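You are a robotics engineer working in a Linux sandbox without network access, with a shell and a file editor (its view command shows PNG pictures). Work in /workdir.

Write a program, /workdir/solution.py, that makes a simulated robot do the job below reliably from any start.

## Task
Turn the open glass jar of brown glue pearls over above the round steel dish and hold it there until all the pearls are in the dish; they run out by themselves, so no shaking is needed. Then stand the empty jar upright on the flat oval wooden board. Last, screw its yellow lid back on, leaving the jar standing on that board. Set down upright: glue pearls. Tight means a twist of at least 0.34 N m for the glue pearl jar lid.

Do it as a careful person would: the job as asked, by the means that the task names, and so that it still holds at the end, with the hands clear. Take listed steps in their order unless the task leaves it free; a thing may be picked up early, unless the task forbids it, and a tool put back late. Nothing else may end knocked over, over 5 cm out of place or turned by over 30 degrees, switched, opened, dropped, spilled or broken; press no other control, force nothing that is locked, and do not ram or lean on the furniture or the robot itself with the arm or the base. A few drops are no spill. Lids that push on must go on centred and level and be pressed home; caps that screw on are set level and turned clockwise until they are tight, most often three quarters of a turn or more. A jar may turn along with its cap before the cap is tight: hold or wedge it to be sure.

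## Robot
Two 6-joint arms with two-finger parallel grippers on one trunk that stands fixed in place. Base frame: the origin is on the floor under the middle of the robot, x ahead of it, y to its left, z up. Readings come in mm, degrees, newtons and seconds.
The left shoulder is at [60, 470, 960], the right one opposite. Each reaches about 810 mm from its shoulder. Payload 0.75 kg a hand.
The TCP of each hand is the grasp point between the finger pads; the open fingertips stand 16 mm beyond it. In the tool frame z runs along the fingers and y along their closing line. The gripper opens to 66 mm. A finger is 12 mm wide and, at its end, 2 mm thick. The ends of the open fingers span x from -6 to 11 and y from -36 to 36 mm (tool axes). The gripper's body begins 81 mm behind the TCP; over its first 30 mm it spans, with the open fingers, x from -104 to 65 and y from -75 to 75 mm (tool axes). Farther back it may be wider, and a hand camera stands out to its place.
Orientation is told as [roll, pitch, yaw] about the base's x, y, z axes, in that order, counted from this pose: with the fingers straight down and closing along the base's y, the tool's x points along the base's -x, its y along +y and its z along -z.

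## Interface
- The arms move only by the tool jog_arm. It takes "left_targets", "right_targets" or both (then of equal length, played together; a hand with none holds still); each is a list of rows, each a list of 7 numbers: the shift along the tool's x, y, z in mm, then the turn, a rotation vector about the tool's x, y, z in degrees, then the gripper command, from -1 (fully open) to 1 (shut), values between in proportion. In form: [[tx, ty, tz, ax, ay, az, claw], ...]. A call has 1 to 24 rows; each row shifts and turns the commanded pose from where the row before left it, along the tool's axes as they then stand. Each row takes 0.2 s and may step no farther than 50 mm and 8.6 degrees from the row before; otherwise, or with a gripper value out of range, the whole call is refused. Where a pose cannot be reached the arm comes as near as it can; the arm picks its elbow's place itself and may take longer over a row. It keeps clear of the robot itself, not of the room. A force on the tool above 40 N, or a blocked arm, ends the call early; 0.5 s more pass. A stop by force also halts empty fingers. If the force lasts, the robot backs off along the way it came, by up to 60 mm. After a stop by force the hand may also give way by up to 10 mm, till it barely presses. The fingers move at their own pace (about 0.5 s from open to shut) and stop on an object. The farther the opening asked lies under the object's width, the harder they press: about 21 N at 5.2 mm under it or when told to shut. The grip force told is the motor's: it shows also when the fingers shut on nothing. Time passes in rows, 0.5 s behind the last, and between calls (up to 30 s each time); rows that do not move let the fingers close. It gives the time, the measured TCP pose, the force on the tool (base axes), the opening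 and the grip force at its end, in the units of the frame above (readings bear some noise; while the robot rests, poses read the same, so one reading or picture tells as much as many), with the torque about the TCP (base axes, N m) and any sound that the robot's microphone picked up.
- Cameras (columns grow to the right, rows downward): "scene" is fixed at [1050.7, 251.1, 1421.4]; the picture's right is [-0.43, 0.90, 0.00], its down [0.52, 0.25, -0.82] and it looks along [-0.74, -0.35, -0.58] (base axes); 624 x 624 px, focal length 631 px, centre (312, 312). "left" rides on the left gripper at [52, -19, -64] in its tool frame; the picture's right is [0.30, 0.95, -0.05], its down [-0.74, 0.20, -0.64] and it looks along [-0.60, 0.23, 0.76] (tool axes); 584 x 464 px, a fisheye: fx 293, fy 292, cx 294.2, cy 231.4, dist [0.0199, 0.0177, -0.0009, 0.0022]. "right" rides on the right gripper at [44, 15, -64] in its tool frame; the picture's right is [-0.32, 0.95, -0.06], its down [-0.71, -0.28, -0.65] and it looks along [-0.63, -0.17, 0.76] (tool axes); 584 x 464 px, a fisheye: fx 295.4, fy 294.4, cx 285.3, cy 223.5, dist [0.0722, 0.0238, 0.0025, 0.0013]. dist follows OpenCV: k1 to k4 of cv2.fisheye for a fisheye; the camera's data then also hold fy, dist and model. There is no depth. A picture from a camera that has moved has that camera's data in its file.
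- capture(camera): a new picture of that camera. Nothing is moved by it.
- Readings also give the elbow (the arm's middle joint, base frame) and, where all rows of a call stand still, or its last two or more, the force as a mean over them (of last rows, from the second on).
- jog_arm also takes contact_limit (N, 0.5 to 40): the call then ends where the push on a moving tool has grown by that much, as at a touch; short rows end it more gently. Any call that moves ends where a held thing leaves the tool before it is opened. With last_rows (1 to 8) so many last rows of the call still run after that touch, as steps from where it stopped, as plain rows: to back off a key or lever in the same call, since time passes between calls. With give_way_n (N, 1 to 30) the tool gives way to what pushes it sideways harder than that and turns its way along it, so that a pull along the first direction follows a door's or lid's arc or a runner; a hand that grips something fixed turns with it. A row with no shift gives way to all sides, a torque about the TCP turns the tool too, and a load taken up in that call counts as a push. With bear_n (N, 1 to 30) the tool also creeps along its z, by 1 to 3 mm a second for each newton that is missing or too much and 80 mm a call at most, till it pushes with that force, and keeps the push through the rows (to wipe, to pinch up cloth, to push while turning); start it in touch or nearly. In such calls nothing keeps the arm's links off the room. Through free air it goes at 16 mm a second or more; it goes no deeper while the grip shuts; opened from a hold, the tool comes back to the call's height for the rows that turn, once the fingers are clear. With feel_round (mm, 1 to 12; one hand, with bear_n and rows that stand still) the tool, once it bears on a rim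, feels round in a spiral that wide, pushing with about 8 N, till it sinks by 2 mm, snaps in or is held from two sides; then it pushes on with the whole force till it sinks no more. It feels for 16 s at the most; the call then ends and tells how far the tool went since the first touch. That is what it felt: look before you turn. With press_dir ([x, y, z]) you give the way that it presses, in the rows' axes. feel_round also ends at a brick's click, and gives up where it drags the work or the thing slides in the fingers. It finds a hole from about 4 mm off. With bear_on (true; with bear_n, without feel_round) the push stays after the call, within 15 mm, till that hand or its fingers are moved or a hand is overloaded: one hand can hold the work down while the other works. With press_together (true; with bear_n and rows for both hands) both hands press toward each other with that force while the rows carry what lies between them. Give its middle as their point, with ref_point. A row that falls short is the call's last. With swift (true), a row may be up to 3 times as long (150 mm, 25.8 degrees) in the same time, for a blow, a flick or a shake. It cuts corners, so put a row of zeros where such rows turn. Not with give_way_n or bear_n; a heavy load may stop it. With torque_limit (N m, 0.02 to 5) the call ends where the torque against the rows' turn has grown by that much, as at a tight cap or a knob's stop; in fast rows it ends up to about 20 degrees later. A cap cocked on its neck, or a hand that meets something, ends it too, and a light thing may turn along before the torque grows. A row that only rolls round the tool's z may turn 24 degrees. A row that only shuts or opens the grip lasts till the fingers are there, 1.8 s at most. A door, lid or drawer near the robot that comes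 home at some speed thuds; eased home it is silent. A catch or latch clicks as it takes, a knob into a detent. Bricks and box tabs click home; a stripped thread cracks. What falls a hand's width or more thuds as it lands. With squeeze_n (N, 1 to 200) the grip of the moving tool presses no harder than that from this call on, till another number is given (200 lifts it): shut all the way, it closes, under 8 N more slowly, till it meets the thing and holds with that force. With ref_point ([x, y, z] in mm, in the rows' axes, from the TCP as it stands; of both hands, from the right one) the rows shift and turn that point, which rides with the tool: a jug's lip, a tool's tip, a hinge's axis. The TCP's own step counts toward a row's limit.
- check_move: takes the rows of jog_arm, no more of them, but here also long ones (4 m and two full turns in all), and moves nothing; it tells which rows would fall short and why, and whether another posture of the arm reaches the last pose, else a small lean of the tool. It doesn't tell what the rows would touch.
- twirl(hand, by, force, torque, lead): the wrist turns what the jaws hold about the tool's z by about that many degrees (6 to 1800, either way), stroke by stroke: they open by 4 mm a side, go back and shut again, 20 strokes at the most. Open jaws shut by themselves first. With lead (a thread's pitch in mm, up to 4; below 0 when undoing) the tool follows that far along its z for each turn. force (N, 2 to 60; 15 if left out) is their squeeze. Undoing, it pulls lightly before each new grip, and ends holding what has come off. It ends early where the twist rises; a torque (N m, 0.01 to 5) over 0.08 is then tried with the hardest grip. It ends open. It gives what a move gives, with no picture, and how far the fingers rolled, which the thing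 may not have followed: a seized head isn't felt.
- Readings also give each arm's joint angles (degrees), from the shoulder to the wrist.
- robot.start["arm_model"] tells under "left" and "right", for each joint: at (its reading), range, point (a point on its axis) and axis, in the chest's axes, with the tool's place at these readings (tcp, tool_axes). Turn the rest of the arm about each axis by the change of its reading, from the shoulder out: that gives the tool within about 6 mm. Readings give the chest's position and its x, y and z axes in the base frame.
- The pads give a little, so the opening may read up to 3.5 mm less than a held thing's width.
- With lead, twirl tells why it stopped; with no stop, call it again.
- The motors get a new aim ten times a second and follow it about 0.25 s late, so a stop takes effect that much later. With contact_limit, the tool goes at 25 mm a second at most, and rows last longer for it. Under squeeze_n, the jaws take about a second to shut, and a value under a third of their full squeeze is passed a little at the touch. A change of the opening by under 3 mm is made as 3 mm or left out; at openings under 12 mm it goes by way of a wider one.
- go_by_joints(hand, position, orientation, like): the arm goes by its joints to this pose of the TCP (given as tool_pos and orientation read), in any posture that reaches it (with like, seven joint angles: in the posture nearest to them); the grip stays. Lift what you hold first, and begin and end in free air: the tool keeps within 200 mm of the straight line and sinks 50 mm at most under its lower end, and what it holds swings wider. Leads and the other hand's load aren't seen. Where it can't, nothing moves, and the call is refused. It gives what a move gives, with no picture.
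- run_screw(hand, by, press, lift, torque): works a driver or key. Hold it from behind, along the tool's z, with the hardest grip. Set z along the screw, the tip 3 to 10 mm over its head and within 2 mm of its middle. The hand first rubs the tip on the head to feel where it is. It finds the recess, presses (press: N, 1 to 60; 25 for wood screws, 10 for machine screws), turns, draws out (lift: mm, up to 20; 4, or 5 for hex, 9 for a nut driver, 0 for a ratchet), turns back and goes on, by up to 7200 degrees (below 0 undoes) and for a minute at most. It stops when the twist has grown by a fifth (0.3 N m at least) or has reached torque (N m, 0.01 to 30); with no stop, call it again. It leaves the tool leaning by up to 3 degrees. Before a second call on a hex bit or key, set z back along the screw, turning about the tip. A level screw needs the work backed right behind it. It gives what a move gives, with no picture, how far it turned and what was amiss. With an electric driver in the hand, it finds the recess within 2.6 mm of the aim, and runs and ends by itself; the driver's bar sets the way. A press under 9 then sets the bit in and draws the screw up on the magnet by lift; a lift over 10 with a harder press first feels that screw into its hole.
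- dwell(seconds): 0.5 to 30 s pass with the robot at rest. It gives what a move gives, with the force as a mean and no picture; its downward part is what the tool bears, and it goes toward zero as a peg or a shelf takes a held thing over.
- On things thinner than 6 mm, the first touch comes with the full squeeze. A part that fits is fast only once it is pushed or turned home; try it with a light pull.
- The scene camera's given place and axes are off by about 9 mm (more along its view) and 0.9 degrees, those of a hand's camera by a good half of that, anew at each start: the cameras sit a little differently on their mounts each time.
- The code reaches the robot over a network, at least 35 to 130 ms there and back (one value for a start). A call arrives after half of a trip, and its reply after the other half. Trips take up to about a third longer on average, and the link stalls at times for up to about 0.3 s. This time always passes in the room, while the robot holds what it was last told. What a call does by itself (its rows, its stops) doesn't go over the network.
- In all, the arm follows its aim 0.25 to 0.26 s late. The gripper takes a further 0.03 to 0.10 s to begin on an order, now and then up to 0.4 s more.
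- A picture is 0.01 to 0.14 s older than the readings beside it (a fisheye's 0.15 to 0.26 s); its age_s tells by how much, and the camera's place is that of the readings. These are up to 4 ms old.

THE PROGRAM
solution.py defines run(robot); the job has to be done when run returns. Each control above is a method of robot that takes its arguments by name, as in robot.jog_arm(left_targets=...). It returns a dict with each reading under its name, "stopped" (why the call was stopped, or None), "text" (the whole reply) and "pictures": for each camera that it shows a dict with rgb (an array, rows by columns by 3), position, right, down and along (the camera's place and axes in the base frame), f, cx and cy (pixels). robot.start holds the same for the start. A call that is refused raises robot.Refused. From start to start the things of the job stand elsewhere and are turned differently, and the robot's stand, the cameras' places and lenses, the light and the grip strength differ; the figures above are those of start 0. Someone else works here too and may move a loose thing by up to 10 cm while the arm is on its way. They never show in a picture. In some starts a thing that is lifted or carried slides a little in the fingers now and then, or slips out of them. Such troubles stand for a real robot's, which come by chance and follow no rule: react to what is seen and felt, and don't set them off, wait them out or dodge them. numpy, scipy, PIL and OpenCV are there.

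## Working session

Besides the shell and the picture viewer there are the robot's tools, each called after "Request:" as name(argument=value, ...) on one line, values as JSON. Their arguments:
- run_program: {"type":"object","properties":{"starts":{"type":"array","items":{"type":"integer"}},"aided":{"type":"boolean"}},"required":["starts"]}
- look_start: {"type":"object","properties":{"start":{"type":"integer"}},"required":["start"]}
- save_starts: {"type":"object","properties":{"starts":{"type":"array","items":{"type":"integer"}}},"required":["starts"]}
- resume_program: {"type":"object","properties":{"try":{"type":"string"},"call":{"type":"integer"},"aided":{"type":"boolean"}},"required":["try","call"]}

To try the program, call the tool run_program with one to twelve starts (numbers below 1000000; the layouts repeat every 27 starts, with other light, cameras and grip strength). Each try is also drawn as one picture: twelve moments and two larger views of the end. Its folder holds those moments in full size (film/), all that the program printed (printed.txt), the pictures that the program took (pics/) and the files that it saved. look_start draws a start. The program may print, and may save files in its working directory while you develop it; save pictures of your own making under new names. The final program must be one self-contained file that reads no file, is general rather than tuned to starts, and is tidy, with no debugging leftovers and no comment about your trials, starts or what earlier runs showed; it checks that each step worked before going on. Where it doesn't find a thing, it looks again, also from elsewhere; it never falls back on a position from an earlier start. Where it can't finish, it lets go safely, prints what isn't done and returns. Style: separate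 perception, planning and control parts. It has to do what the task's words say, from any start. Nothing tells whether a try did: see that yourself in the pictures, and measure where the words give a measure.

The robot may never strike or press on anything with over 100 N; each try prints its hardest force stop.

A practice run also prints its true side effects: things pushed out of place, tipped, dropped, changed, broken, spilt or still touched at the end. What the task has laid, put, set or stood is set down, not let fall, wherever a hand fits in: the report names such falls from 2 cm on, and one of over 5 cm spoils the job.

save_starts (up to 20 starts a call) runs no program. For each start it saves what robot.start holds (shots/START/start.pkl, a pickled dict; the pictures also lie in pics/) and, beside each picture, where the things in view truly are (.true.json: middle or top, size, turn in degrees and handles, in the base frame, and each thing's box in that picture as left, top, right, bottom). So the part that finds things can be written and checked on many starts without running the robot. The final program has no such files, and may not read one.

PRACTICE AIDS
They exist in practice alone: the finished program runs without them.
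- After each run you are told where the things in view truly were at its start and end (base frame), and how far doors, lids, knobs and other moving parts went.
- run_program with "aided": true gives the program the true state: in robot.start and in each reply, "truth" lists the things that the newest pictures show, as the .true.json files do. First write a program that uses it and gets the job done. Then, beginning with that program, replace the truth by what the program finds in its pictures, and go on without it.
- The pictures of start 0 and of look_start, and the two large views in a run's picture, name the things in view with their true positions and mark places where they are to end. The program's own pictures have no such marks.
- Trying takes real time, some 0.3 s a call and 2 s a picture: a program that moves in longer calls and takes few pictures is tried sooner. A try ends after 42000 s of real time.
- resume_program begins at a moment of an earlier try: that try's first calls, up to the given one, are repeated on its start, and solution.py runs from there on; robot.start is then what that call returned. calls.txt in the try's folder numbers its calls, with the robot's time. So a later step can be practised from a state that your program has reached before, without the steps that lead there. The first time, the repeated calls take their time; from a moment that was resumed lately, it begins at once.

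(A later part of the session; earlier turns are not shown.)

View /workdir/runs/032_start22/film.png

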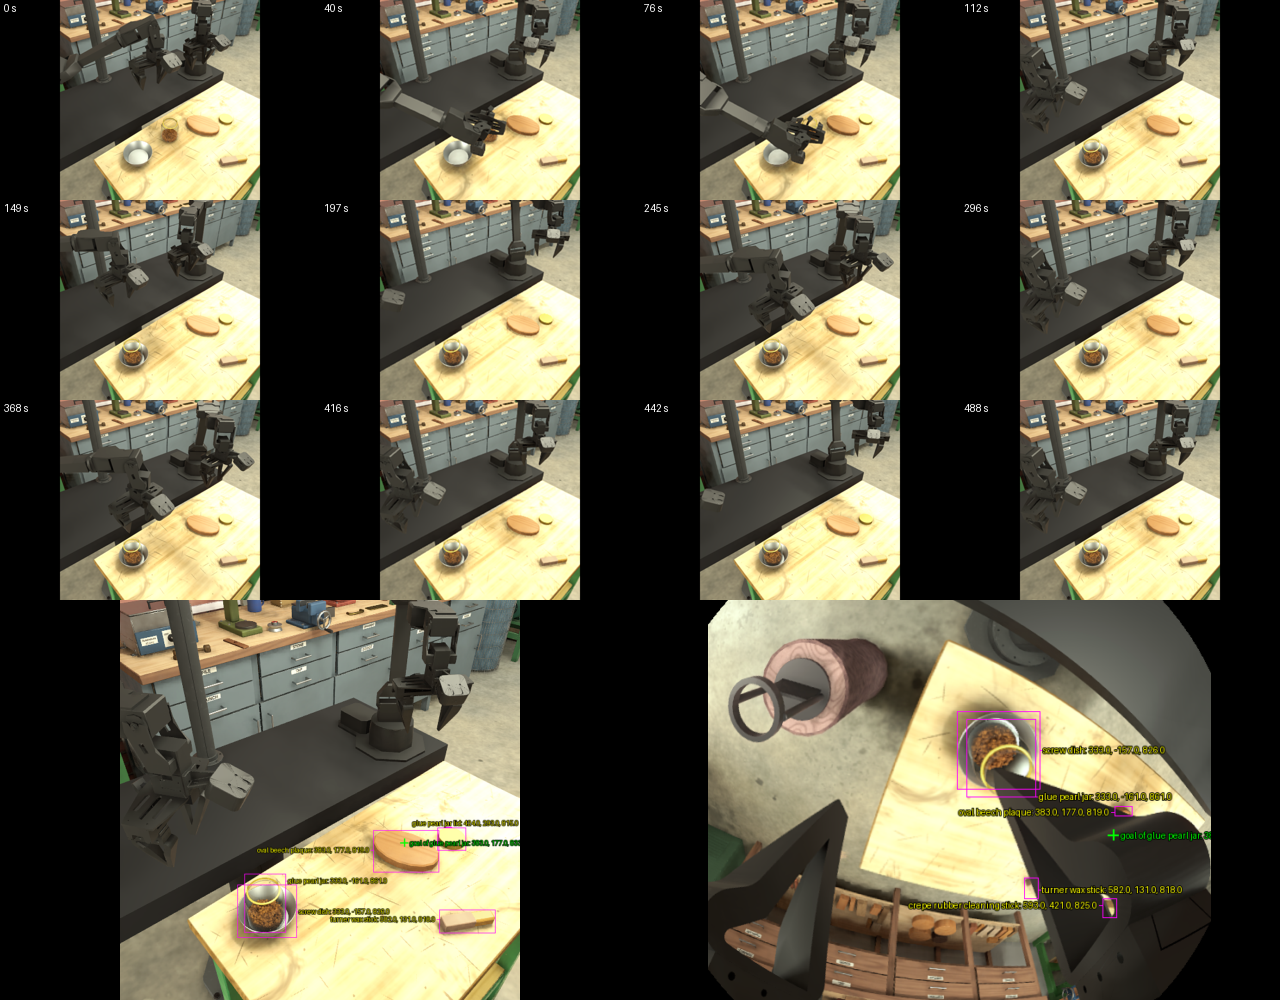

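```bash
cd /workdir/dev && wc -l src/*.py && cat src/a_geometry.py src/b_robot.py src/c_pictures.py
```

```text
  122 src/a_geometry.py
   85 src/b_robot.py
  334 src/c_pictures.py
  235 src/d_survey.py
  211 src/e_planning.py
  126 src/f_control.py
  401 src/g_task.py
 1514 total
"""Empty a jar of glue pearls into a dish, stand it on a board and screw its lid on.

Lengths are in mm and angles in degrees. A pose is a 4 x 4 matrix. A thing's frame has its
origin in the middle of its foot, with z up.
"""
import itertools
from copy import deepcopy
from dataclasses import dataclass, replace

import cv2
import numpy as np
from numpy.linalg import inv, norm
from scipy.ndimage import map_coordinates, maximum_filter, uniform_filter1d
from scipy.spatial.transform import Rotation

# ======================================================================================
# Geometry
# ======================================================================================

UP = np.array([0.0, 0.0, 1.0])
FINGERS_DOWN = np.diag([-1.0, 1.0, -1.0])


def turn(vector):
    """The rotation matrix of a rotation vector."""
    return cv2.Rodrigues(np.radians(np.asarray(vector, float)))[0]


def turn_vector(matrix):
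    return Rotation.from_matrix(matrix[:3, :3]).as_rotvec(degrees=True)


def turn_onto(a, b):
    """The smallest rotation that takes direction a to direction b."""
    axis = np.cross(a, b)
    return turn(axis / max(norm(axis), 1e-12) * angle(a, b))


def angle(a, b):
    return np.degrees(np.arctan2(norm(np.cross(a, b)), np.dot(a, b)))


def bearing(vector):
    return np.degrees(np.arctan2(vector[..., 1], vector[..., 0]))


def tilt(place):
    return np.degrees(np.arccos(np.clip(place[..., 2, 2], -1, 1)))


def unit(vectors):
    return vectors / np.maximum(norm(vectors, axis=-1, keepdims=True), 1e-12)


def pose(position=(0, 0, 0), rotation=np.eye(3)):
    count = np.broadcast_shapes(np.shape(position)[:-1], np.shape(rotation)[:-2])
    result = np.tile(np.eye(4), (*count, 1, 1))
    result[..., :3, :3], result[..., :3, 3] = rotation, position
    return result


def spin(axis, degrees):
    """The poses that are turned by these angles about the axis "x", "y" or "z"."""
    i, j = {"x": (1, 2), "y": (2, 0), "z": (0, 1)}[axis]
    cos, sin = np.cos(np.radians(degrees)), np.sin(np.radians(degrees))
    result = np.tile(np.eye(4), (*np.shape(degrees), 1, 1))
    result[..., i, i], result[..., i, j], result[..., j, i], result[..., j, j] = cos, -sin, sin, cos
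    return result


def pose_from_axes(position, axes):
    u, _, v = np.linalg.svd(np.array(axes, float).T)
    return pose(position, u @ v)


def nudge(step):
    """The pose of a shift and a rotation vector."""
    return pose(step[:3], turn(step[3:]))


def step_between(a, b):
    """The shift and rotation vector, in the axes of a, that lead from pose a to pose b."""
    change = inv(a) @ b
    return np.r_[change[:3, 3], turn_vector(change)]


def raised(place, height):
    return pose(np.multiply.outer(height, UP)) @ place


def distance(a, b):
    return norm((a - b)[..., :3, 3], axis=-1)


def line(a, b, stride=20.0, twist=6.0):
    """Evenly spaced poses that lead from pose a to pose b."""
    step = step_between(a, b)
    count = int(np.ceil(max(norm(step[:3]) / stride, norm(step[3:]) / twist, 1)))
    return np.array([a @ nudge(step * k / count) for k in range(1, count + 1)])


def apply(place, points):
    shift = place[..., :3, 3] if np.ndim(points) == 1 else place[..., None, :3, 3]
    return np.asarray(points, float) @ np.swapaxes(place[..., :3, :3], -1, -2) + shift


def compass(count):
    """So many level unit vectors, evenly spread."""
    angles = np.arange(count) * 2 * np.pi / count
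    return np.c_[np.cos(angles), np.sin(angles), np.zeros(count)]


def facing(yaw, pitch, roll=0.0):
    """A tool that heads along yaw and dips by pitch; without roll its camera is underneath."""
    return spin("z", yaw) @ spin("y", 90 + np.asarray(pitch)) @ spin("z", roll)


def combinations(*choices):
    """For each list of choices, its value in each combination of them all."""
    return [grid.ravel() for grid in np.meshgrid(*choices, indexing="ij")]


# ======================================================================================
# The robot's build
# ======================================================================================

HANDS = ("left", "right")
CAMERAS = ("scene", *HANDS)
PLATFORM_FRONT, PLATFORM_TOP = 180.0, 833.0

# Balls (x, y, z, radius) that cover the open hand, in the tool's frame.
FINGER_BALLS = np.array([(x, side * y, z, radius) for side in (-1, 1) for x, y, z, radius in
                         ((3, 35, 9, 7), (2, 39, -5, 11), (1, 44, -25, 17), (-1, 51, -50, 23))])
BODY_BALLS = np.array([(x, y, -90, 17) for x in (-11, 18) for y in (-62, -31, 0, 31, 62)] + [
    (55, -12, -82, 17), (55, 12, -82, 17), (-92, 0, -108, 26), (-55, 0, -112, 26),
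    (0, 0, -125, 36), (0, 0, -160, 36), (0, 0, -200, 40)])
HAND_BALLS = np.vstack([FINGER_BALLS, BODY_BALLS])


def carried(place, balls):
    """Balls that ride with a pose, in the base frame."""
    centres = apply(place, balls[:, :3])
    return np.concatenate([centres, np.broadcast_to(balls[:, 3:], centres[..., :1].shape)], axis=-1)


def finger_corners(opening, side):
    """The corners of the part of a finger that its hand's camera sees, in the tool's frame."""
    return np.array([(x, side * (opening / 2 + y), 15.5 - back) for back in (0, 25, 50)
                     for x in (-1 - 0.36 * back, 8.7 + 0.2 * back)
                     for y in (0.1 * back, 1.8 + 0.43 * back)])


class Chain:
    """The kinematics of an arm with its elbow up and its wrist bent forward."""
    UPPER_ARM, CRANK, FOREARM, HAND = 305.9, 11.3, 300.0, 200.0
    LOWEST = np.array([-170, -100, 36, -172, 12, -172])
    HIGHEST = np.array([170, 68, 174, 172, 124, 172])

    def __init__(self, hand):
        self.side = 1 if hand == "left" else -1
        self.shoulder = np.array([60.0, 470.0 * self.side, 960.0])

    def heading(self, place, inward=0.0):
        """The bearing from the shoulder to a place, turned toward the other arm."""
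        return bearing(place[..., :3, 3] - self.shoulder) - self.side * inward

    def links(self, joints):
        """The poses of the elbow, the wrist and the tool."""
        q = np.moveaxis(joints, -1, 0)
        elbow = (pose(self.shoulder) @ spin("z", q[0]) @ spin("y", q[1] + self.CRANK)
                 @ pose(UP * self.UPPER_ARM))
        wrist = elbow @ spin("y", q[2] - self.CRANK) @ pose(UP * self.FOREARM)
        return elbow, wrist, (wrist @ spin("z", q[3]) @ spin("y", q[4]) @ spin("z", q[5])
                              @ pose(UP * self.HAND))

    def tool(self, joints):
        return self.links(joints)[2]

    def joints(self, tool):
        """The joint angles for poses of the tool; out of reach, the elbow comes out straight."""
        wrist = apply(tool, -UP * self.HAND) - self.shoulder
        upper, fore = self.UPPER_ARM, self.FOREARM
        bend = np.arccos(np.clip((norm(wrist, axis=-1) ** 2 - upper ** 2 - fore ** 2)
                                 / (2 * upper * fore), -1, 1))
        slope = (np.arctan2(norm(wrist[..., :2], axis=-1), wrist[..., 2])
                 - np.arctan2(fore * np.sin(bend), upper + fore * np.cos(bend)))
        slope, bend = np.degrees(slope), np.degrees(bend)
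        rest = spin("y", -slope - bend) @ spin("z", -bearing(wrist)) @ tool
        return np.stack([bearing(wrist), slope - self.CRANK, bend + self.CRANK,
                         bearing(rest[..., :2, 2]), tilt(rest),
                         bearing(rest[..., 2, :2] * [-1, 1])], axis=-1)

    def balls(self, joints):
        """Balls that cover the hand and the arm."""
        elbow, wrist, tool = self.links(joints)
        link = np.array([(0, 0, -back, 38) for back in range(0, 300, 50)])
        return np.concatenate([carried(tool, HAND_BALLS), carried(wrist, link),
                               carried(elbow, link)], axis=-2)

    def strain(self, joints):
        """How near a path comes to the joints' limits: 0 if well clear, infinite if beyond."""
        room = np.minimum(joints - self.LOWEST, self.HIGHEST - joints).min(axis=-2)
        jump = np.abs(np.diff(joints, axis=-2)).max(axis=(-2, -1), initial=0)
        strain = np.sum(np.maximum([10, 8, 20, 10, 15, 10] - room, 0) ** 2, axis=-1) / 10
        return np.where((room.min(axis=-1) < 0) | (jump > 200), np.inf, strain)


# ======================================================================================
# Perception: shapes in pictures
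# ======================================================================================

# Colour channels, as weights on the logarithms of red, green and blue, so that a colour cast
# hardly changes their steps. They are scaled so that a thing's edge is a step of 1 or more.
# The fourth number tells whether the colour may turn white where it shines.
YELLOW = (-4.0, 10.7, -6.7, 1)
AMBER = (4.0, 0.0, -4.0, 0)
ORANGE = (9.3, -5.3, -4.0, 0)
STEEL = (-12.5, 0.0, 12.5, 0)
DARK = (-1.5, -2.0, -1.5, 0)


@dataclass(frozen=True)
class Round:
    """A round or oval thing with an upright wall between two heights.

    Its outline is made of the edges named: the "foot" and the "crease" at the bottom and the
    top of the wall that faces the camera, and the top's edge at the "back".
    """
    name: str
    colour: tuple
    radii: tuple
    low: float
    high: float
    edges: tuple
    excess: float = 0.3  # the least by which its face exceeds the surroundings in its colour
    blur: float = 1.0    # the smoothing that suits a search for it
    bore: float = 0.0

    @property
    def top(self):
        return pose(UP * self.high)

    @property
    def oval(self):
        return self.radii[0] != self.radii[1]

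    def rim(self, outward):
        """The points of the ground plan's border that have these normals."""
        return unit(outward * [*self.radii, 0]) * [*self.radii, 0]

    def covers(self, place, margin=0.0):
        """Whether a place, given in the thing's frame, is this far inside its ground plan."""
        return norm(place[:2, 3] / np.subtract(self.radii, margin)) < 1

    def walls(self, outward):
        """For each wall, its ground plan's points and whether it looks outward (1) or inward."""
        yield self.rim(outward), 1
        if self.bore:
            yield self.bore * outward, -1

    def outline(self, eye):
        """Points on the edges, the edges' directions there and the colours that end there."""
        outward, parts = compass(72), []
        far, near, side = (self.low, self.high, 1) if eye[2] > self.low else (self.high, self.low, -1)
        for plan, sense in self.walls(outward):
            along = sense * np.cross(UP, outward)
            front = sense * np.sum(outward * (eye - plan), axis=1) > 0
            kinds = {"foot": (front, far, side, self.colour), "crease": (front, near, -side, DARK),
                     "back": (~front, near, side, self.colour)}
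            for chosen, height, way, colour in map(kinds.get, self.edges):
                parts.append(np.c_[plan + UP * height, way * along, [colour] * len(plan)][chosen])
        return np.hsplit(np.vstack(parts), (3, 6))


# The glass jar is told by the yellow ring round its neck, or by its lid once that is on.
JAR = Round("jar", YELLOW, (30.4, 30.4), 81.3, 83.2, ("foot",), excess=0.5, blur=0.6, bore=27.3)
JAR_FROM_BELOW = replace(JAR, colour=AMBER)  # lit by the wood beneath
CAPPED = Round("jar", YELLOW, (30.2, 30.2), 102.5, 103.0, ("crease", "back"))
LID = Round("lid", YELLOW, (30.2, 30.2), 0.5, 14.5, ("foot", "crease", "back"))
LID_FROM_BELOW = replace(LID, colour=AMBER, edges=("foot", "back"))
BOARD = Round("board", ORANGE, (73.7, 48.9), 1.0, 19.5, ("foot", "crease", "back"), excess=-0.7, blur=1.6)
DISH = Round("dish", STEEL, (54.8, 54.8), 35.5, 36.0, ("foot", "back"))
THINGS = (JAR, LID, BOARD, DISH)
JAR_HEIGHT, JAR_RADIUS, BOARD_HEIGHT = 98.0, 36.0, 22.0


@dataclass(frozen=True)
class Fingers:
    """The edges of the two fingers that a hand's camera sees, in the tool's frame."""
    opening: float
    EDGES = (((-17.4, 4.25, -30.0), (-1.0, -0.24, 15.5), 14),
             ((-1.0, -0.24, 15.5), (8.7, -0.24, 15.5), 6),
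             ((8.7, 1.8, 15.5), (15.9, 17.0, -20.0), 12))

    def outline(self, _eye):
        parts = []
        for side, (first, last, count) in itertools.product((-1, 1), self.EDGES):
            ends = (np.array([first, last]) + [0, self.opening / 2, 0]) * [1, side, 1]
            way = unit(ends[1] - ends[0])
            parts.append(np.c_[np.linspace(ends[0] + 2 * way, ends[1] - 2 * way, count),
                               [-side * way] * count, [DARK] * count])
        return np.hsplit(np.vstack(parts), (3, 6))


def sample(image, pixels, order=1):
    return map_coordinates(image, [pixels[..., 1], pixels[..., 0]], order=order, mode="nearest")


class View:
    """A picture with its lens and the place where its camera is believed to be."""

    def __init__(self, picture):
        self.picture = picture
        self.place = pose_from_axes(picture["position"], [picture[k] for k in ("right", "down", "along")])
        self.place_for = None  # gives that place for a state of the survey
        self.rgb = cv2.GaussianBlur(np.asarray(picture["rgb"], np.float32), (0, 0), 0.7)
        self.log_rgb = np.log(self.rgb + 30)
        self.glare = np.uint8(self.rgb[..., :2].min(axis=2) > 243)
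        self.depth = np.zeros(self.glare.shape, np.float32)  # how far the sight is free
        self.depth[4:-4, 4:-4] = np.inf

    def channel(self, colour):
        return self.log_rgb @ np.float32(colour[:3])

    def colours_at(self, pixels):
        return np.stack([sample(self.rgb[..., k], pixels) for k in range(3)], axis=-1)

    def pixels(self, points):
        """Where points, given in the camera's frame, appear."""
        lens = self.picture
        x, y, z = np.moveaxis(points, -1, 0)
        if lens.get("model") == "fisheye":
            radius = np.hypot(x, y) + 1e-9
            theta = np.arctan2(radius, z)
            scale = theta * np.polyval([*lens["dist"][::-1], 1], np.minimum(theta, 1.4) ** 2) / radius
        else:
            scale = 1 / np.maximum(z, 1e-3)
        return np.stack([lens["f"] * x * scale + lens["cx"],
                         lens.get("fy", lens["f"]) * y * scale + lens["cy"]], axis=-1)

    def shows(self, points):
        """Whether points, given in the camera's frame, are in view."""
        return sample(self.depth, self.pixels(points), 0) > norm(points, axis=-1)

    def hide(self, points, depth=None):
        """Disregard what lies behind a convex body, given by points in the base frame."""
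        seen = apply(inv(self.place), points)
        if seen[:, 2].min() > 5:
            hull, cover = cv2.convexHull(np.int32(self.pixels(seen))), np.zeros_like(self.glare)
            cv2.fillConvexPoly(cover, hull, 1)
            cv2.polylines(cover, [hull], True, 1, 9)
            depth = norm(seen.mean(axis=0)) if depth is None else depth
            np.minimum(self.depth, depth, out=self.depth, where=cover > 0)

    def trace(self, shape, seen):
        """An outline's points, pixels, normals and colours, for a pose in the camera's frame."""
        points, directions, colours = shape.outline(inv(seen)[:3, 3])
        pixels = self.pixels(apply(seen, points))
        along = unit(self.pixels(apply(seen, points + 0.1 * directions)) - pixels)
        return points, pixels, np.c_[-along[:, 1], along[:, 0]], colours


def contrast(inside, outside, colours):
    """The step by which each of these colours falls off between two RGB values."""
    fall = np.sum(np.log((inside + 30) / (outside + 30)) * colours[..., :3], axis=-1)
    sheens = [np.maximum(rgb[..., :2].min(axis=-1), 190) / 50 for rgb in (inside, outside)]
    sheen = (sheens[0] - sheens[1]) * colours[..., 3]
    return np.where(sheen > np.maximum(fall, 0.3), sheen, fall)


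def find_edges(view, pixels, normals, colours, reach):
    """Along each normal, where its colour ends, and whether it does so clearly."""
    offsets = np.arange(-reach - 2, reach + 2.01, 0.25)
    rgb = view.colours_at(pixels[:, None] + normals[:, None] * offsets[:, None])
    fall, offsets = contrast(rgb[:, :-8], rgb[:, 8:], colours[:, None]), offsets[4:-4]
    best = np.argmax(fall * np.exp(-0.5 * (offsets / reach) ** 2), axis=1)
    each = np.arange(len(best))
    # The logarithm shifts a blurred edge towards its dark side; the plain colours don't.
    change = rgb[:, :-8] - rgb[:, 8:]
    slope = np.einsum("nkc,nc->nk", change, change[each, best])
    slope *= np.abs(offsets - offsets[best][:, None]) <= 1.5
    weights = np.maximum(slope - 0.7 * slope.max(axis=1, keepdims=True), 0) + 1e-9
    offset = weights @ offsets / weights.sum(axis=1)
    return pixels + normals * offset[:, None], fall[each, best] > 0.4


@dataclass
class Fit:
    seen: np.ndarray         # the shape's pose in the camera's frame
    in_view: float           # the share of its outline that is neither hidden nor lost in glare
    support: float           # the share of that part which the picture bears out
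    information: np.ndarray  # the inverse covariance of the fit's six parameters


def fit_outline(view, shape, seen_at, spread, reaches=(5, 3, 2, 1.5), step=np.zeros(6)):
    """Lay a shape's outline on the picture's edges.

    seen_at turns six parameters into a pose in the camera's frame; spread tells how far from
    zero they are expected to lie.
    """
    prior = np.diag(1 / np.square(spread))

    def misses(at):
        return np.sum((view.pixels(apply(seen_at(at), points)) - edges) * normals, axis=1)

    for reach in reaches:
        points, pixels, normals, colours = view.trace(shape, seen_at(step))
        edges, clear = find_edges(view, pixels, normals, colours, reach)
        in_view = view.shows(apply(seen_at(step), points))
        for _ in range(4):
            miss = misses(step)
            slopes = np.array([(misses(step + 1e-3 * e) - miss) / 1e-3 for e in np.eye(6)])
            weighted = slopes * (clear & in_view) / (1 + (miss / (0.4 * reach)) ** 2) / 0.5 ** 2
            information = weighted @ slopes.T
            step = step - np.linalg.solve(information + prior, weighted @ miss + prior @ step)
    borne_out = clear & in_view & (np.abs(misses(step)) < 1.3)
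    glare = sample(view.glare, pixels + 3 * normals) & sample(view.glare, pixels - 3 * normals)
    share = np.mean(borne_out | in_view & (glare == 0))
    return Fit(seen_at(step), share, borne_out.mean() / max(share, 0.35), information)


def best_shift(view, shape, seen, shifts, probe):
    """Of these shifts in the camera's frame, the one that lays the outline on most edges."""
    points, _, normals, colours = view.trace(shape, seen)
    shifted = apply(seen, points) + shifts[:, None]
    pixels, across = view.pixels(shifted), probe * normals
    fall = contrast(view.colours_at(pixels - across), view.colours_at(pixels + across), colours)
    return shifts[np.sum(np.tanh(fall) * view.shows(shifted), axis=1).argmax()]


def find_mount(view, stated, opening):
    """The fit of the fingers, whose inverse is the place of a hand's camera in the tool's frame."""
    fingers = Fingers(opening)
    points, _, normals, _ = view.trace(fingers, inv(stated))
    across, along = np.arange(-12, 12.1, 1.5), np.arange(-21, 21.1, 3)
    shifts = np.transpose(combinations(across, across, along))
    pixels = view.pixels(apply(inv(stated), points) - shifts[:, None])
    dark = view.channel(DARK) / 5
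    score = sum(np.tanh(sample(dark, pixels - normals * k) - sample(dark, pixels + normals * k))
                for k in (3, 7)).mean(axis=1)
    return fit_outline(view, fingers, lambda step: inv(stated @ nudge(step)),
                       (3.2, 3.2, 6.3, 0.3, 0.3, 0.3), (8, 4, 2, 1.5),
                       np.r_[shifts[score.argmax()], 0, 0, 0])


def candidates(view, shape, centre, extent):
    """Scores and poses of the likeliest upright shapes with their foot at the centre's height."""
    cell, border = 2.0, 40
    xs, ys = (c + cell * np.arange(-(e // cell) - border, e // cell + border + 1)
              for c, e in zip(centre, extent))
    ground = np.stack([*np.meshgrid(xs, ys, indexing="ij"),
                       np.full((len(xs), len(ys)), centre[2])], axis=-1)
    image = view.channel(shape.colour)

    def slopes(height):
        seen = apply(inv(view.place), ground + UP * height)
        flat = cv2.GaussianBlur(sample(image, view.pixels(seen)), (0, 0), shape.blur)
        slope = np.stack(np.gradient(flat), axis=-1) * view.shows(seen)[..., None]
        return slope / (norm(slope, axis=-1, keepdims=True) + 0.2 / max(shape.blur, 1))

    def window(array, point):
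        i, j = np.round(point[:2] / cell).astype(int) + border
        return array[i:i + len(xs) - 2 * border, j:j + len(ys) - 2 * border]

    low_slopes, high_slopes = slopes(shape.low), slopes(shape.high)
    to_eye = np.float32(view.place[:3, 3] - window(ground, np.zeros(3)))
    yaws = [turn(UP * yaw) for yaw in (range(0, 180, 10) if shape.oval else [0])]
    scores = np.zeros((len(yaws), *to_eye.shape[:2]), np.float32)
    for outward in np.float32(compass(32)):
        on_low, on_high = (s @ -outward[:2] for s in (low_slopes, high_slopes))
        on_low, on_high = on_low * np.abs(on_low), on_high * np.abs(on_high)
        eye_out = to_eye @ outward
        for score, yaw in zip(scores, yaws):
            for plan, sense in shape.walls(outward @ yaw):
                point = yaw @ plan
                front = sense * (eye_out - point @ outward) > 0
                score += sense * np.where(front, window(on_low, point), window(on_high, point))
    best = scores.max(axis=0) / (64 if shape.bore else 32)
    return [(best[i, j], pose(ground[i + border, j + border], yaws[scores[:, i, j].argmax()]))
            for i, j in np.argwhere((best == maximum_filter(best, 11)) & (best > 0.03))]


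def refine(view, shape, place, lean=4.0):
    """Fit a shape that is within a few pixels of this place."""
    before, after = inv(view.place) @ place @ shape.top, inv(shape.top)
    return fit_outline(view, shape, lambda step: before @ nudge(step) @ after,
                       (10, 10, 10, lean, lean, 10 if shape.oval else 1e-3))


def search(view, shape, centre, extent):
    """Fits of an upright shape that stands within this extent of a centre."""
    step = 0.035 * (view.place[2, 3] - centre[2] - shape.high) * UP
    found = [c for foot in (centre - step, centre, centre + step)
             for c in candidates(view, shape, foot, extent)]
    found.sort(key=lambda candidate: -candidate[0])
    return [refine(view, shape, place) for _, place in found[:8]]


def track(view, shape, place, lean=4.0):
    """The fit of a shape that is within about 15 mm of this place."""
    seen = inv(view.place) @ place
    sight = (seen @ shape.top)[:3, 3]
    across, along = np.arange(-15, 15.1, 1.25), np.arange(-15, 15.1, 3)
    shifts = np.transpose(turn_onto(UP, sight) @ combinations(across, across, along))
    shift = best_shift(view, shape, seen, shifts, max(1.5, view.picture["f"] / norm(sight)))
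    return refine(view, shape, view.place @ pose(shift) @ seen, lean)


def filling(view, shape, seen):
    """The share of a shape's face that has more of its colour than the surroundings have."""
    image = view.channel(shape.colour)

    def colours(scales, height):
        points = apply(seen, np.multiply.outer(scales, shape.rim(compass(36))) + UP * height)
        return np.ma.array(sample(image, view.pixels(points)), mask=~view.shows(points))

    if shape.bore:
        face, around = colours((0.85, 0.9, 0.95), shape.high).max(axis=0), colours((0.3, 0.6, 1.15), shape.high)
    elif sample(view.glare, view.pixels(apply(seen, [UP * shape.high])))[0] and "crease" in shape.edges:
        return 0.9
    else:
        face, around = colours((0.3, 0.6, 0.85), shape.high), colours((1.2, 1.35), shape.high)
    if not (face.count() and around.count()):
        return 0.0
    return np.mean(face.compressed() > np.median(around.compressed()) + shape.excess)


def quality(view, shape, fit):
    return fit.support * filling(view, shape, fit.seen)


def pearls_show(view, jar):
    """Whether dark brown specks lie on the bottom of an upright jar with this pose."""
    bottom = np.zeros_like(view.glare)
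    border = view.pixels(apply(inv(view.place) @ jar, 32 * compass(36) + 6 * UP))
    cv2.fillConvexPoly(bottom, np.int32(border), 1)
    dark = view.channel(DARK)
    specks = np.uint8(dark > np.percentile(dark[bottom > 0], 30) + 1.5) & bottom
    return cv2.erode(specks, np.ones((4, 4))).any()
```

```bash
cd /workdir/dev && cat src/d_survey.py
```

```text
# ======================================================================================
# Perception: where the things and the hands truly are
# ======================================================================================

class Trouble(Exception):
    """A step did not work out."""


class Survey:
    """A Kalman filter over the things' places and the errors of the joints and the fixed camera.

    A joint's error has a lasting part and one that changes with the posture. A thing's place
    is its x, its y and its height over the bench.
    """
    LASTING = (1.0, 1.0, 1.5, 2.5, 2.0, 2.0)
    CHANGING = (0.25, 0.3, 0.4, 0.6, 0.6, 0.6)
    USUAL_BENCH = 800.0

    def __init__(self):
        spreads = {"scene": (6, 6, 10, 0.7, 0.7, 0.7), "bench": (20,)}
        for hand in HANDS:
            spreads[hand], spreads[hand, "changing"] = self.LASTING, self.CHANGING
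        for shape in THINGS:
            spreads[shape.name], spreads[shape.name, "scale"] = (0, 0, 0), (0.01,)
        ends = np.cumsum([len(spread) for spread in spreads.values()])
        self.part = dict(zip(spreads, np.split(np.arange(ends[-1]), ends[:-1])))
        self.state = np.zeros(ends[-1])
        self.covariance = np.diag(np.concatenate(list(spreads.values())) ** 2)
        self.yaws = {}
        self.postures = {}

    @property
    def bench(self):
        return self.USUAL_BENCH + self.state[self.part["bench"][0]]

    def knows(self, shape):
        return shape.name in self.yaws

    def place(self, shape, state=None):
        state = self.state if state is None else state
        foot = state[self.part[shape.name]] + UP * (self.USUAL_BENCH + state[self.part["bench"]])
        return pose(foot) @ spin("z", self.yaws[shape.name])

    def errors(self, camera, state=None):
        """The errors of a hand's joints, or those of the fixed camera's pose."""
        state = self.state if state is None else state
        changing = state[self.part[camera, "changing"]] if camera in HANDS else 0
        return state[self.part[camera]] + changing

    def put(self, shape, place, height, spread):
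        """Note that a thing stands about here, at this height over the bench."""
        part = self.part[shape.name]
        self.state[part] = *place[:2, 3], height
        self.covariance[part] = self.covariance[:, part] = 0
        self.covariance[part, part] = np.square([spread, spread, 0.5])
        self.yaws[shape.name] = bearing(place[:3, 0])

    def forget(self, shape):
        self.yaws.pop(shape.name, None)

    def loosen(self, shape, spread):
        level = self.part[shape.name][:2]
        self.covariance[level, level] += spread ** 2

    def note_posture(self, hand, joints):
        way = norm((joints - self.postures.get(hand, joints)) * [1, 1, 1, 0.5, 0.5, 0.3])
        kept, part = np.exp(-(way + 1) / 120), self.part[hand, "changing"]
        self.state[part] *= kept
        self.covariance[part] *= kept
        self.covariance[:, part] *= kept
        self.covariance[part, part] += (1 - kept ** 2) * np.square(self.CHANGING)
        self.postures[hand] = joints

    def learn(self, view, shape, fit):
        """Take in a sighting, unless no upright thing at that height could have caused it."""
        to_top = inv(fit.seen @ shape.top)

        def misses(state):
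            expected = inv(view.place_for(state)) @ self.place(shape, state) @ shape.top
            expected[:3, 3] *= 1 + state[self.part[shape.name, "scale"]]
            miss = to_top @ expected
            return np.r_[miss[:3, 3], np.degrees([-miss[1, 2], miss[0, 2]])]

        sight = np.r_[to_top[:3, 3], 0, 0]
        blur = norm(sight) / view.picture["f"]
        noise = (9 * inv(fit.information + 1e-3 * np.eye(6))[:5, :5]
                 + np.diag([0.3 + blur ** 2 / 2] * 3 + [2.0] * 2)
                 + np.outer(sight, sight) * (0.004 + 0.4 * blur / shape.radii[1]) ** 2)
        miss = misses(self.state)
        slopes = np.transpose([(misses(self.state + 1e-4 * e) - miss) / 1e-4
                               for e in np.eye(len(self.state))])
        for moved in (0.5, 100.0):
            covariance, level = self.covariance.copy(), self.part[shape.name][:2]
            covariance[level, level] += moved ** 2
            weight = inv(slopes @ covariance @ slopes.T + noise)
            if miss @ weight @ miss < 20:
                gain = covariance @ slopes.T @ weight
                self.state = self.state - gain @ miss
                rest = np.eye(len(self.state)) - gain @ slopes
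                self.covariance = rest @ covariance @ rest.T + gain @ noise @ gain.T
                self.yaws[shape.name] = bearing((view.place @ fit.seen)[:3, 0])
                return True
        return False


HULLS = {"jar": np.vstack([36 * compass(16), 36 * compass(16) + 65 * UP, 31 * compass(16) + 84 * UP]),
         "lid": np.vstack([30.5 * compass(24), 30.5 * compass(24) + 15 * UP])}
RING_PIECES = np.stack([np.roll(radius * compass(24), end, axis=0) + UP * height for end in (0, 1)
                        for radius in (JAR.bore, JAR.radii[0]) for height in (JAR.low, JAR.high)], axis=1)


@dataclass
class Sighting:
    merit: float
    place: np.ndarray
    view: View
    fit: Fit


class Eyes:
    """Takes pictures and finds the things in them."""
    WORK_MIDDLE, WORK_EXTENT = (480.0, 0.0), (320, 500)

    def __init__(self, robot, survey, arms):
        self.robot, self.survey, self.arms = robot, survey, arms
        self.mount_fits = {hand: [] for hand in HANDS}

    def look(self, camera):
        """A new view, in which whatever the robot and its loads cover is disregarded."""
        view, own = View(self.robot.capture(camera=camera)["pictures"][camera]), self.arms.get(camera)
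        stated, errors = view.place, self.survey.errors
        if own:
            self.fit_mount(own, view)
            self.survey.note_posture(camera, own.joints_read)
            joints = own.joints_read
            view.place_for = lambda state: own.chain.tool(joints + errors(camera, state)) @ own.mount
        else:
            view.place_for = lambda state: stated @ nudge(errors(camera, state))
        view.place = view.place_for(self.survey.state)
        for arm in self.arms.values():
            for side in (-1, 1):
                view.hide(apply(arm.place, finger_corners(arm.opening, side)), 0 if arm is own else None)
            if arm is not own:
                for *centre, radius in arm.chain.balls(arm.joints):
                    disc = compass(10) @ turn_onto(centre - view.place[:3, 3], UP)
                    view.hide(centre + radius * disc)
        return view

    def fit_mount(self, arm, view):
        """Find a camera's place on its hand from the open fingers in its first two pictures."""
        fits = self.mount_fits[arm.hand]
        if len(fits) < 2:
            fits.append(find_mount(view, inv(arm.chain.tool(arm.joints_read)) @ view.place, arm.opening))
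            arm.mount = inv(max(fits, key=lambda fit: fit.support).seen)

    def footing(self, shape, place):
        """How high over the bench a thing stands if it is here; None if the place is taken."""
        survey = self.survey
        if shape.name in HULLS and survey.knows(BOARD) and BOARD.covers(inv(survey.place(BOARD)) @ place):
            height, beside = BOARD_HEIGHT, (JAR, LID)
        else:
            height, beside = 0.0, THINGS
        taken = any(other.name != shape.name and survey.knows(other)
                    and distance(place, survey.place(other)) < 70 for other in beside)
        return None if taken else height

    def discover(self, views, shape, centre=WORK_MIDDLE, extent=WORK_EXTENT):
        """Search the bench for a thing, at a free place that several views agree on."""
        survey, sightings = self.survey, []
        areas = [(np.r_[centre, survey.bench], extent)]
        if shape.name in HULLS and survey.knows(BOARD):
            areas.append((survey.place(BOARD)[:3, 3] + UP * BOARD_HEIGHT, (70, 70)))
        for view, area in itertools.product(views, areas):
            view.place = view.place_for(survey.state)
            for fit in search(view, shape, *area):
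                place, merit = view.place @ fit.seen, quality(view, shape, fit)
                if merit > 0.5 and self.footing(shape, place) is not None:
                    sightings.append(Sighting(merit ** 2 * fit.in_view, place, view, fit))
        sightings.sort(key=lambda sighting: sighting.merit)
        groups = [{s.view: s for s in sightings if distance(s.place, seed.place) < 50}.values()
                  for seed in sightings]
        for group in sorted(groups, key=lambda group: -sum(s.merit for s in group)):
            group, trial = sorted(group, key=lambda sighting: -sighting.merit), deepcopy(survey)
            trial.put(shape, group[0].place, self.footing(shape, group[0].place), 100)
            if sum(trial.learn(s.view, shape, s.fit) for s in group) >= 2:
                vars(survey).update(vars(trial))
                return True
        return False

    def confirm(self, view, shape):
        """Tell whether a view shows a standing thing about where it is believed to be."""
        view.place, place = view.place_for(self.survey.state), self.survey.place(shape)
        for arm in self.arms.values():
            if arm.load:
                view.hide(apply(arm.place @ arm.held, HULLS[arm.load.name]))
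        if shape.name == "jar" and view.place[2, 3] < place[2, 3] + JAR.low:
            shape = JAR_FROM_BELOW
        fit = track(view, shape, place)
        return fit.support > 0.7 and self.survey.learn(view, shape, fit)

    def see(self, shape, *cameras):
        """Look for a thing with these cameras, then with the others, then round about."""
        views = [self.look(camera) for camera in cameras]
        if any([self.confirm(view, shape) for view in views]):
            return True
        for camera in CAMERAS:
            if camera not in cameras:
                views.append(self.look(camera))
                if self.confirm(views[-1], shape):
                    return True
        return self.discover(views, shape, self.survey.place(shape)[:2, 3], (130, 130))

    def see_load(self, arm):
        """Look how a thing lies in a hand; give the view if it was found."""
        view = self.look(arm.hand)
        fit = track(view, arm.load, arm.place @ arm.held, lean=8)
        fit = refine(view, arm.load, view.place @ fit.seen, lean=8)
        if fit.support < 0.6:
            return None
        arm.held = inv(arm.place) @ view.place @ fit.seen
        return view

    def see_lid_from_below(self, holder, capper):
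        """The held lid's pose in the jar's frame, as the camera under the jar's neck sees both."""
        view, jar = self.look(holder.hand), self.survey.place(JAR)
        ring = track(view, JAR_FROM_BELOW, jar)
        for piece in RING_PIECES:
            view.hide(apply(view.place @ ring.seen, piece), 0)
        lid = track(view, LID_FROM_BELOW, capper.place @ capper.held, lean=8)
        lid = refine(view, LID_FROM_BELOW, view.place @ lid.seen, lean=8)
        if min(ring.support, lid.support) > 0.55:
            capper.held = inv(capper.place) @ jar @ inv(ring.seen) @ lid.seen
        return inv(jar) @ capper.place @ capper.held
```

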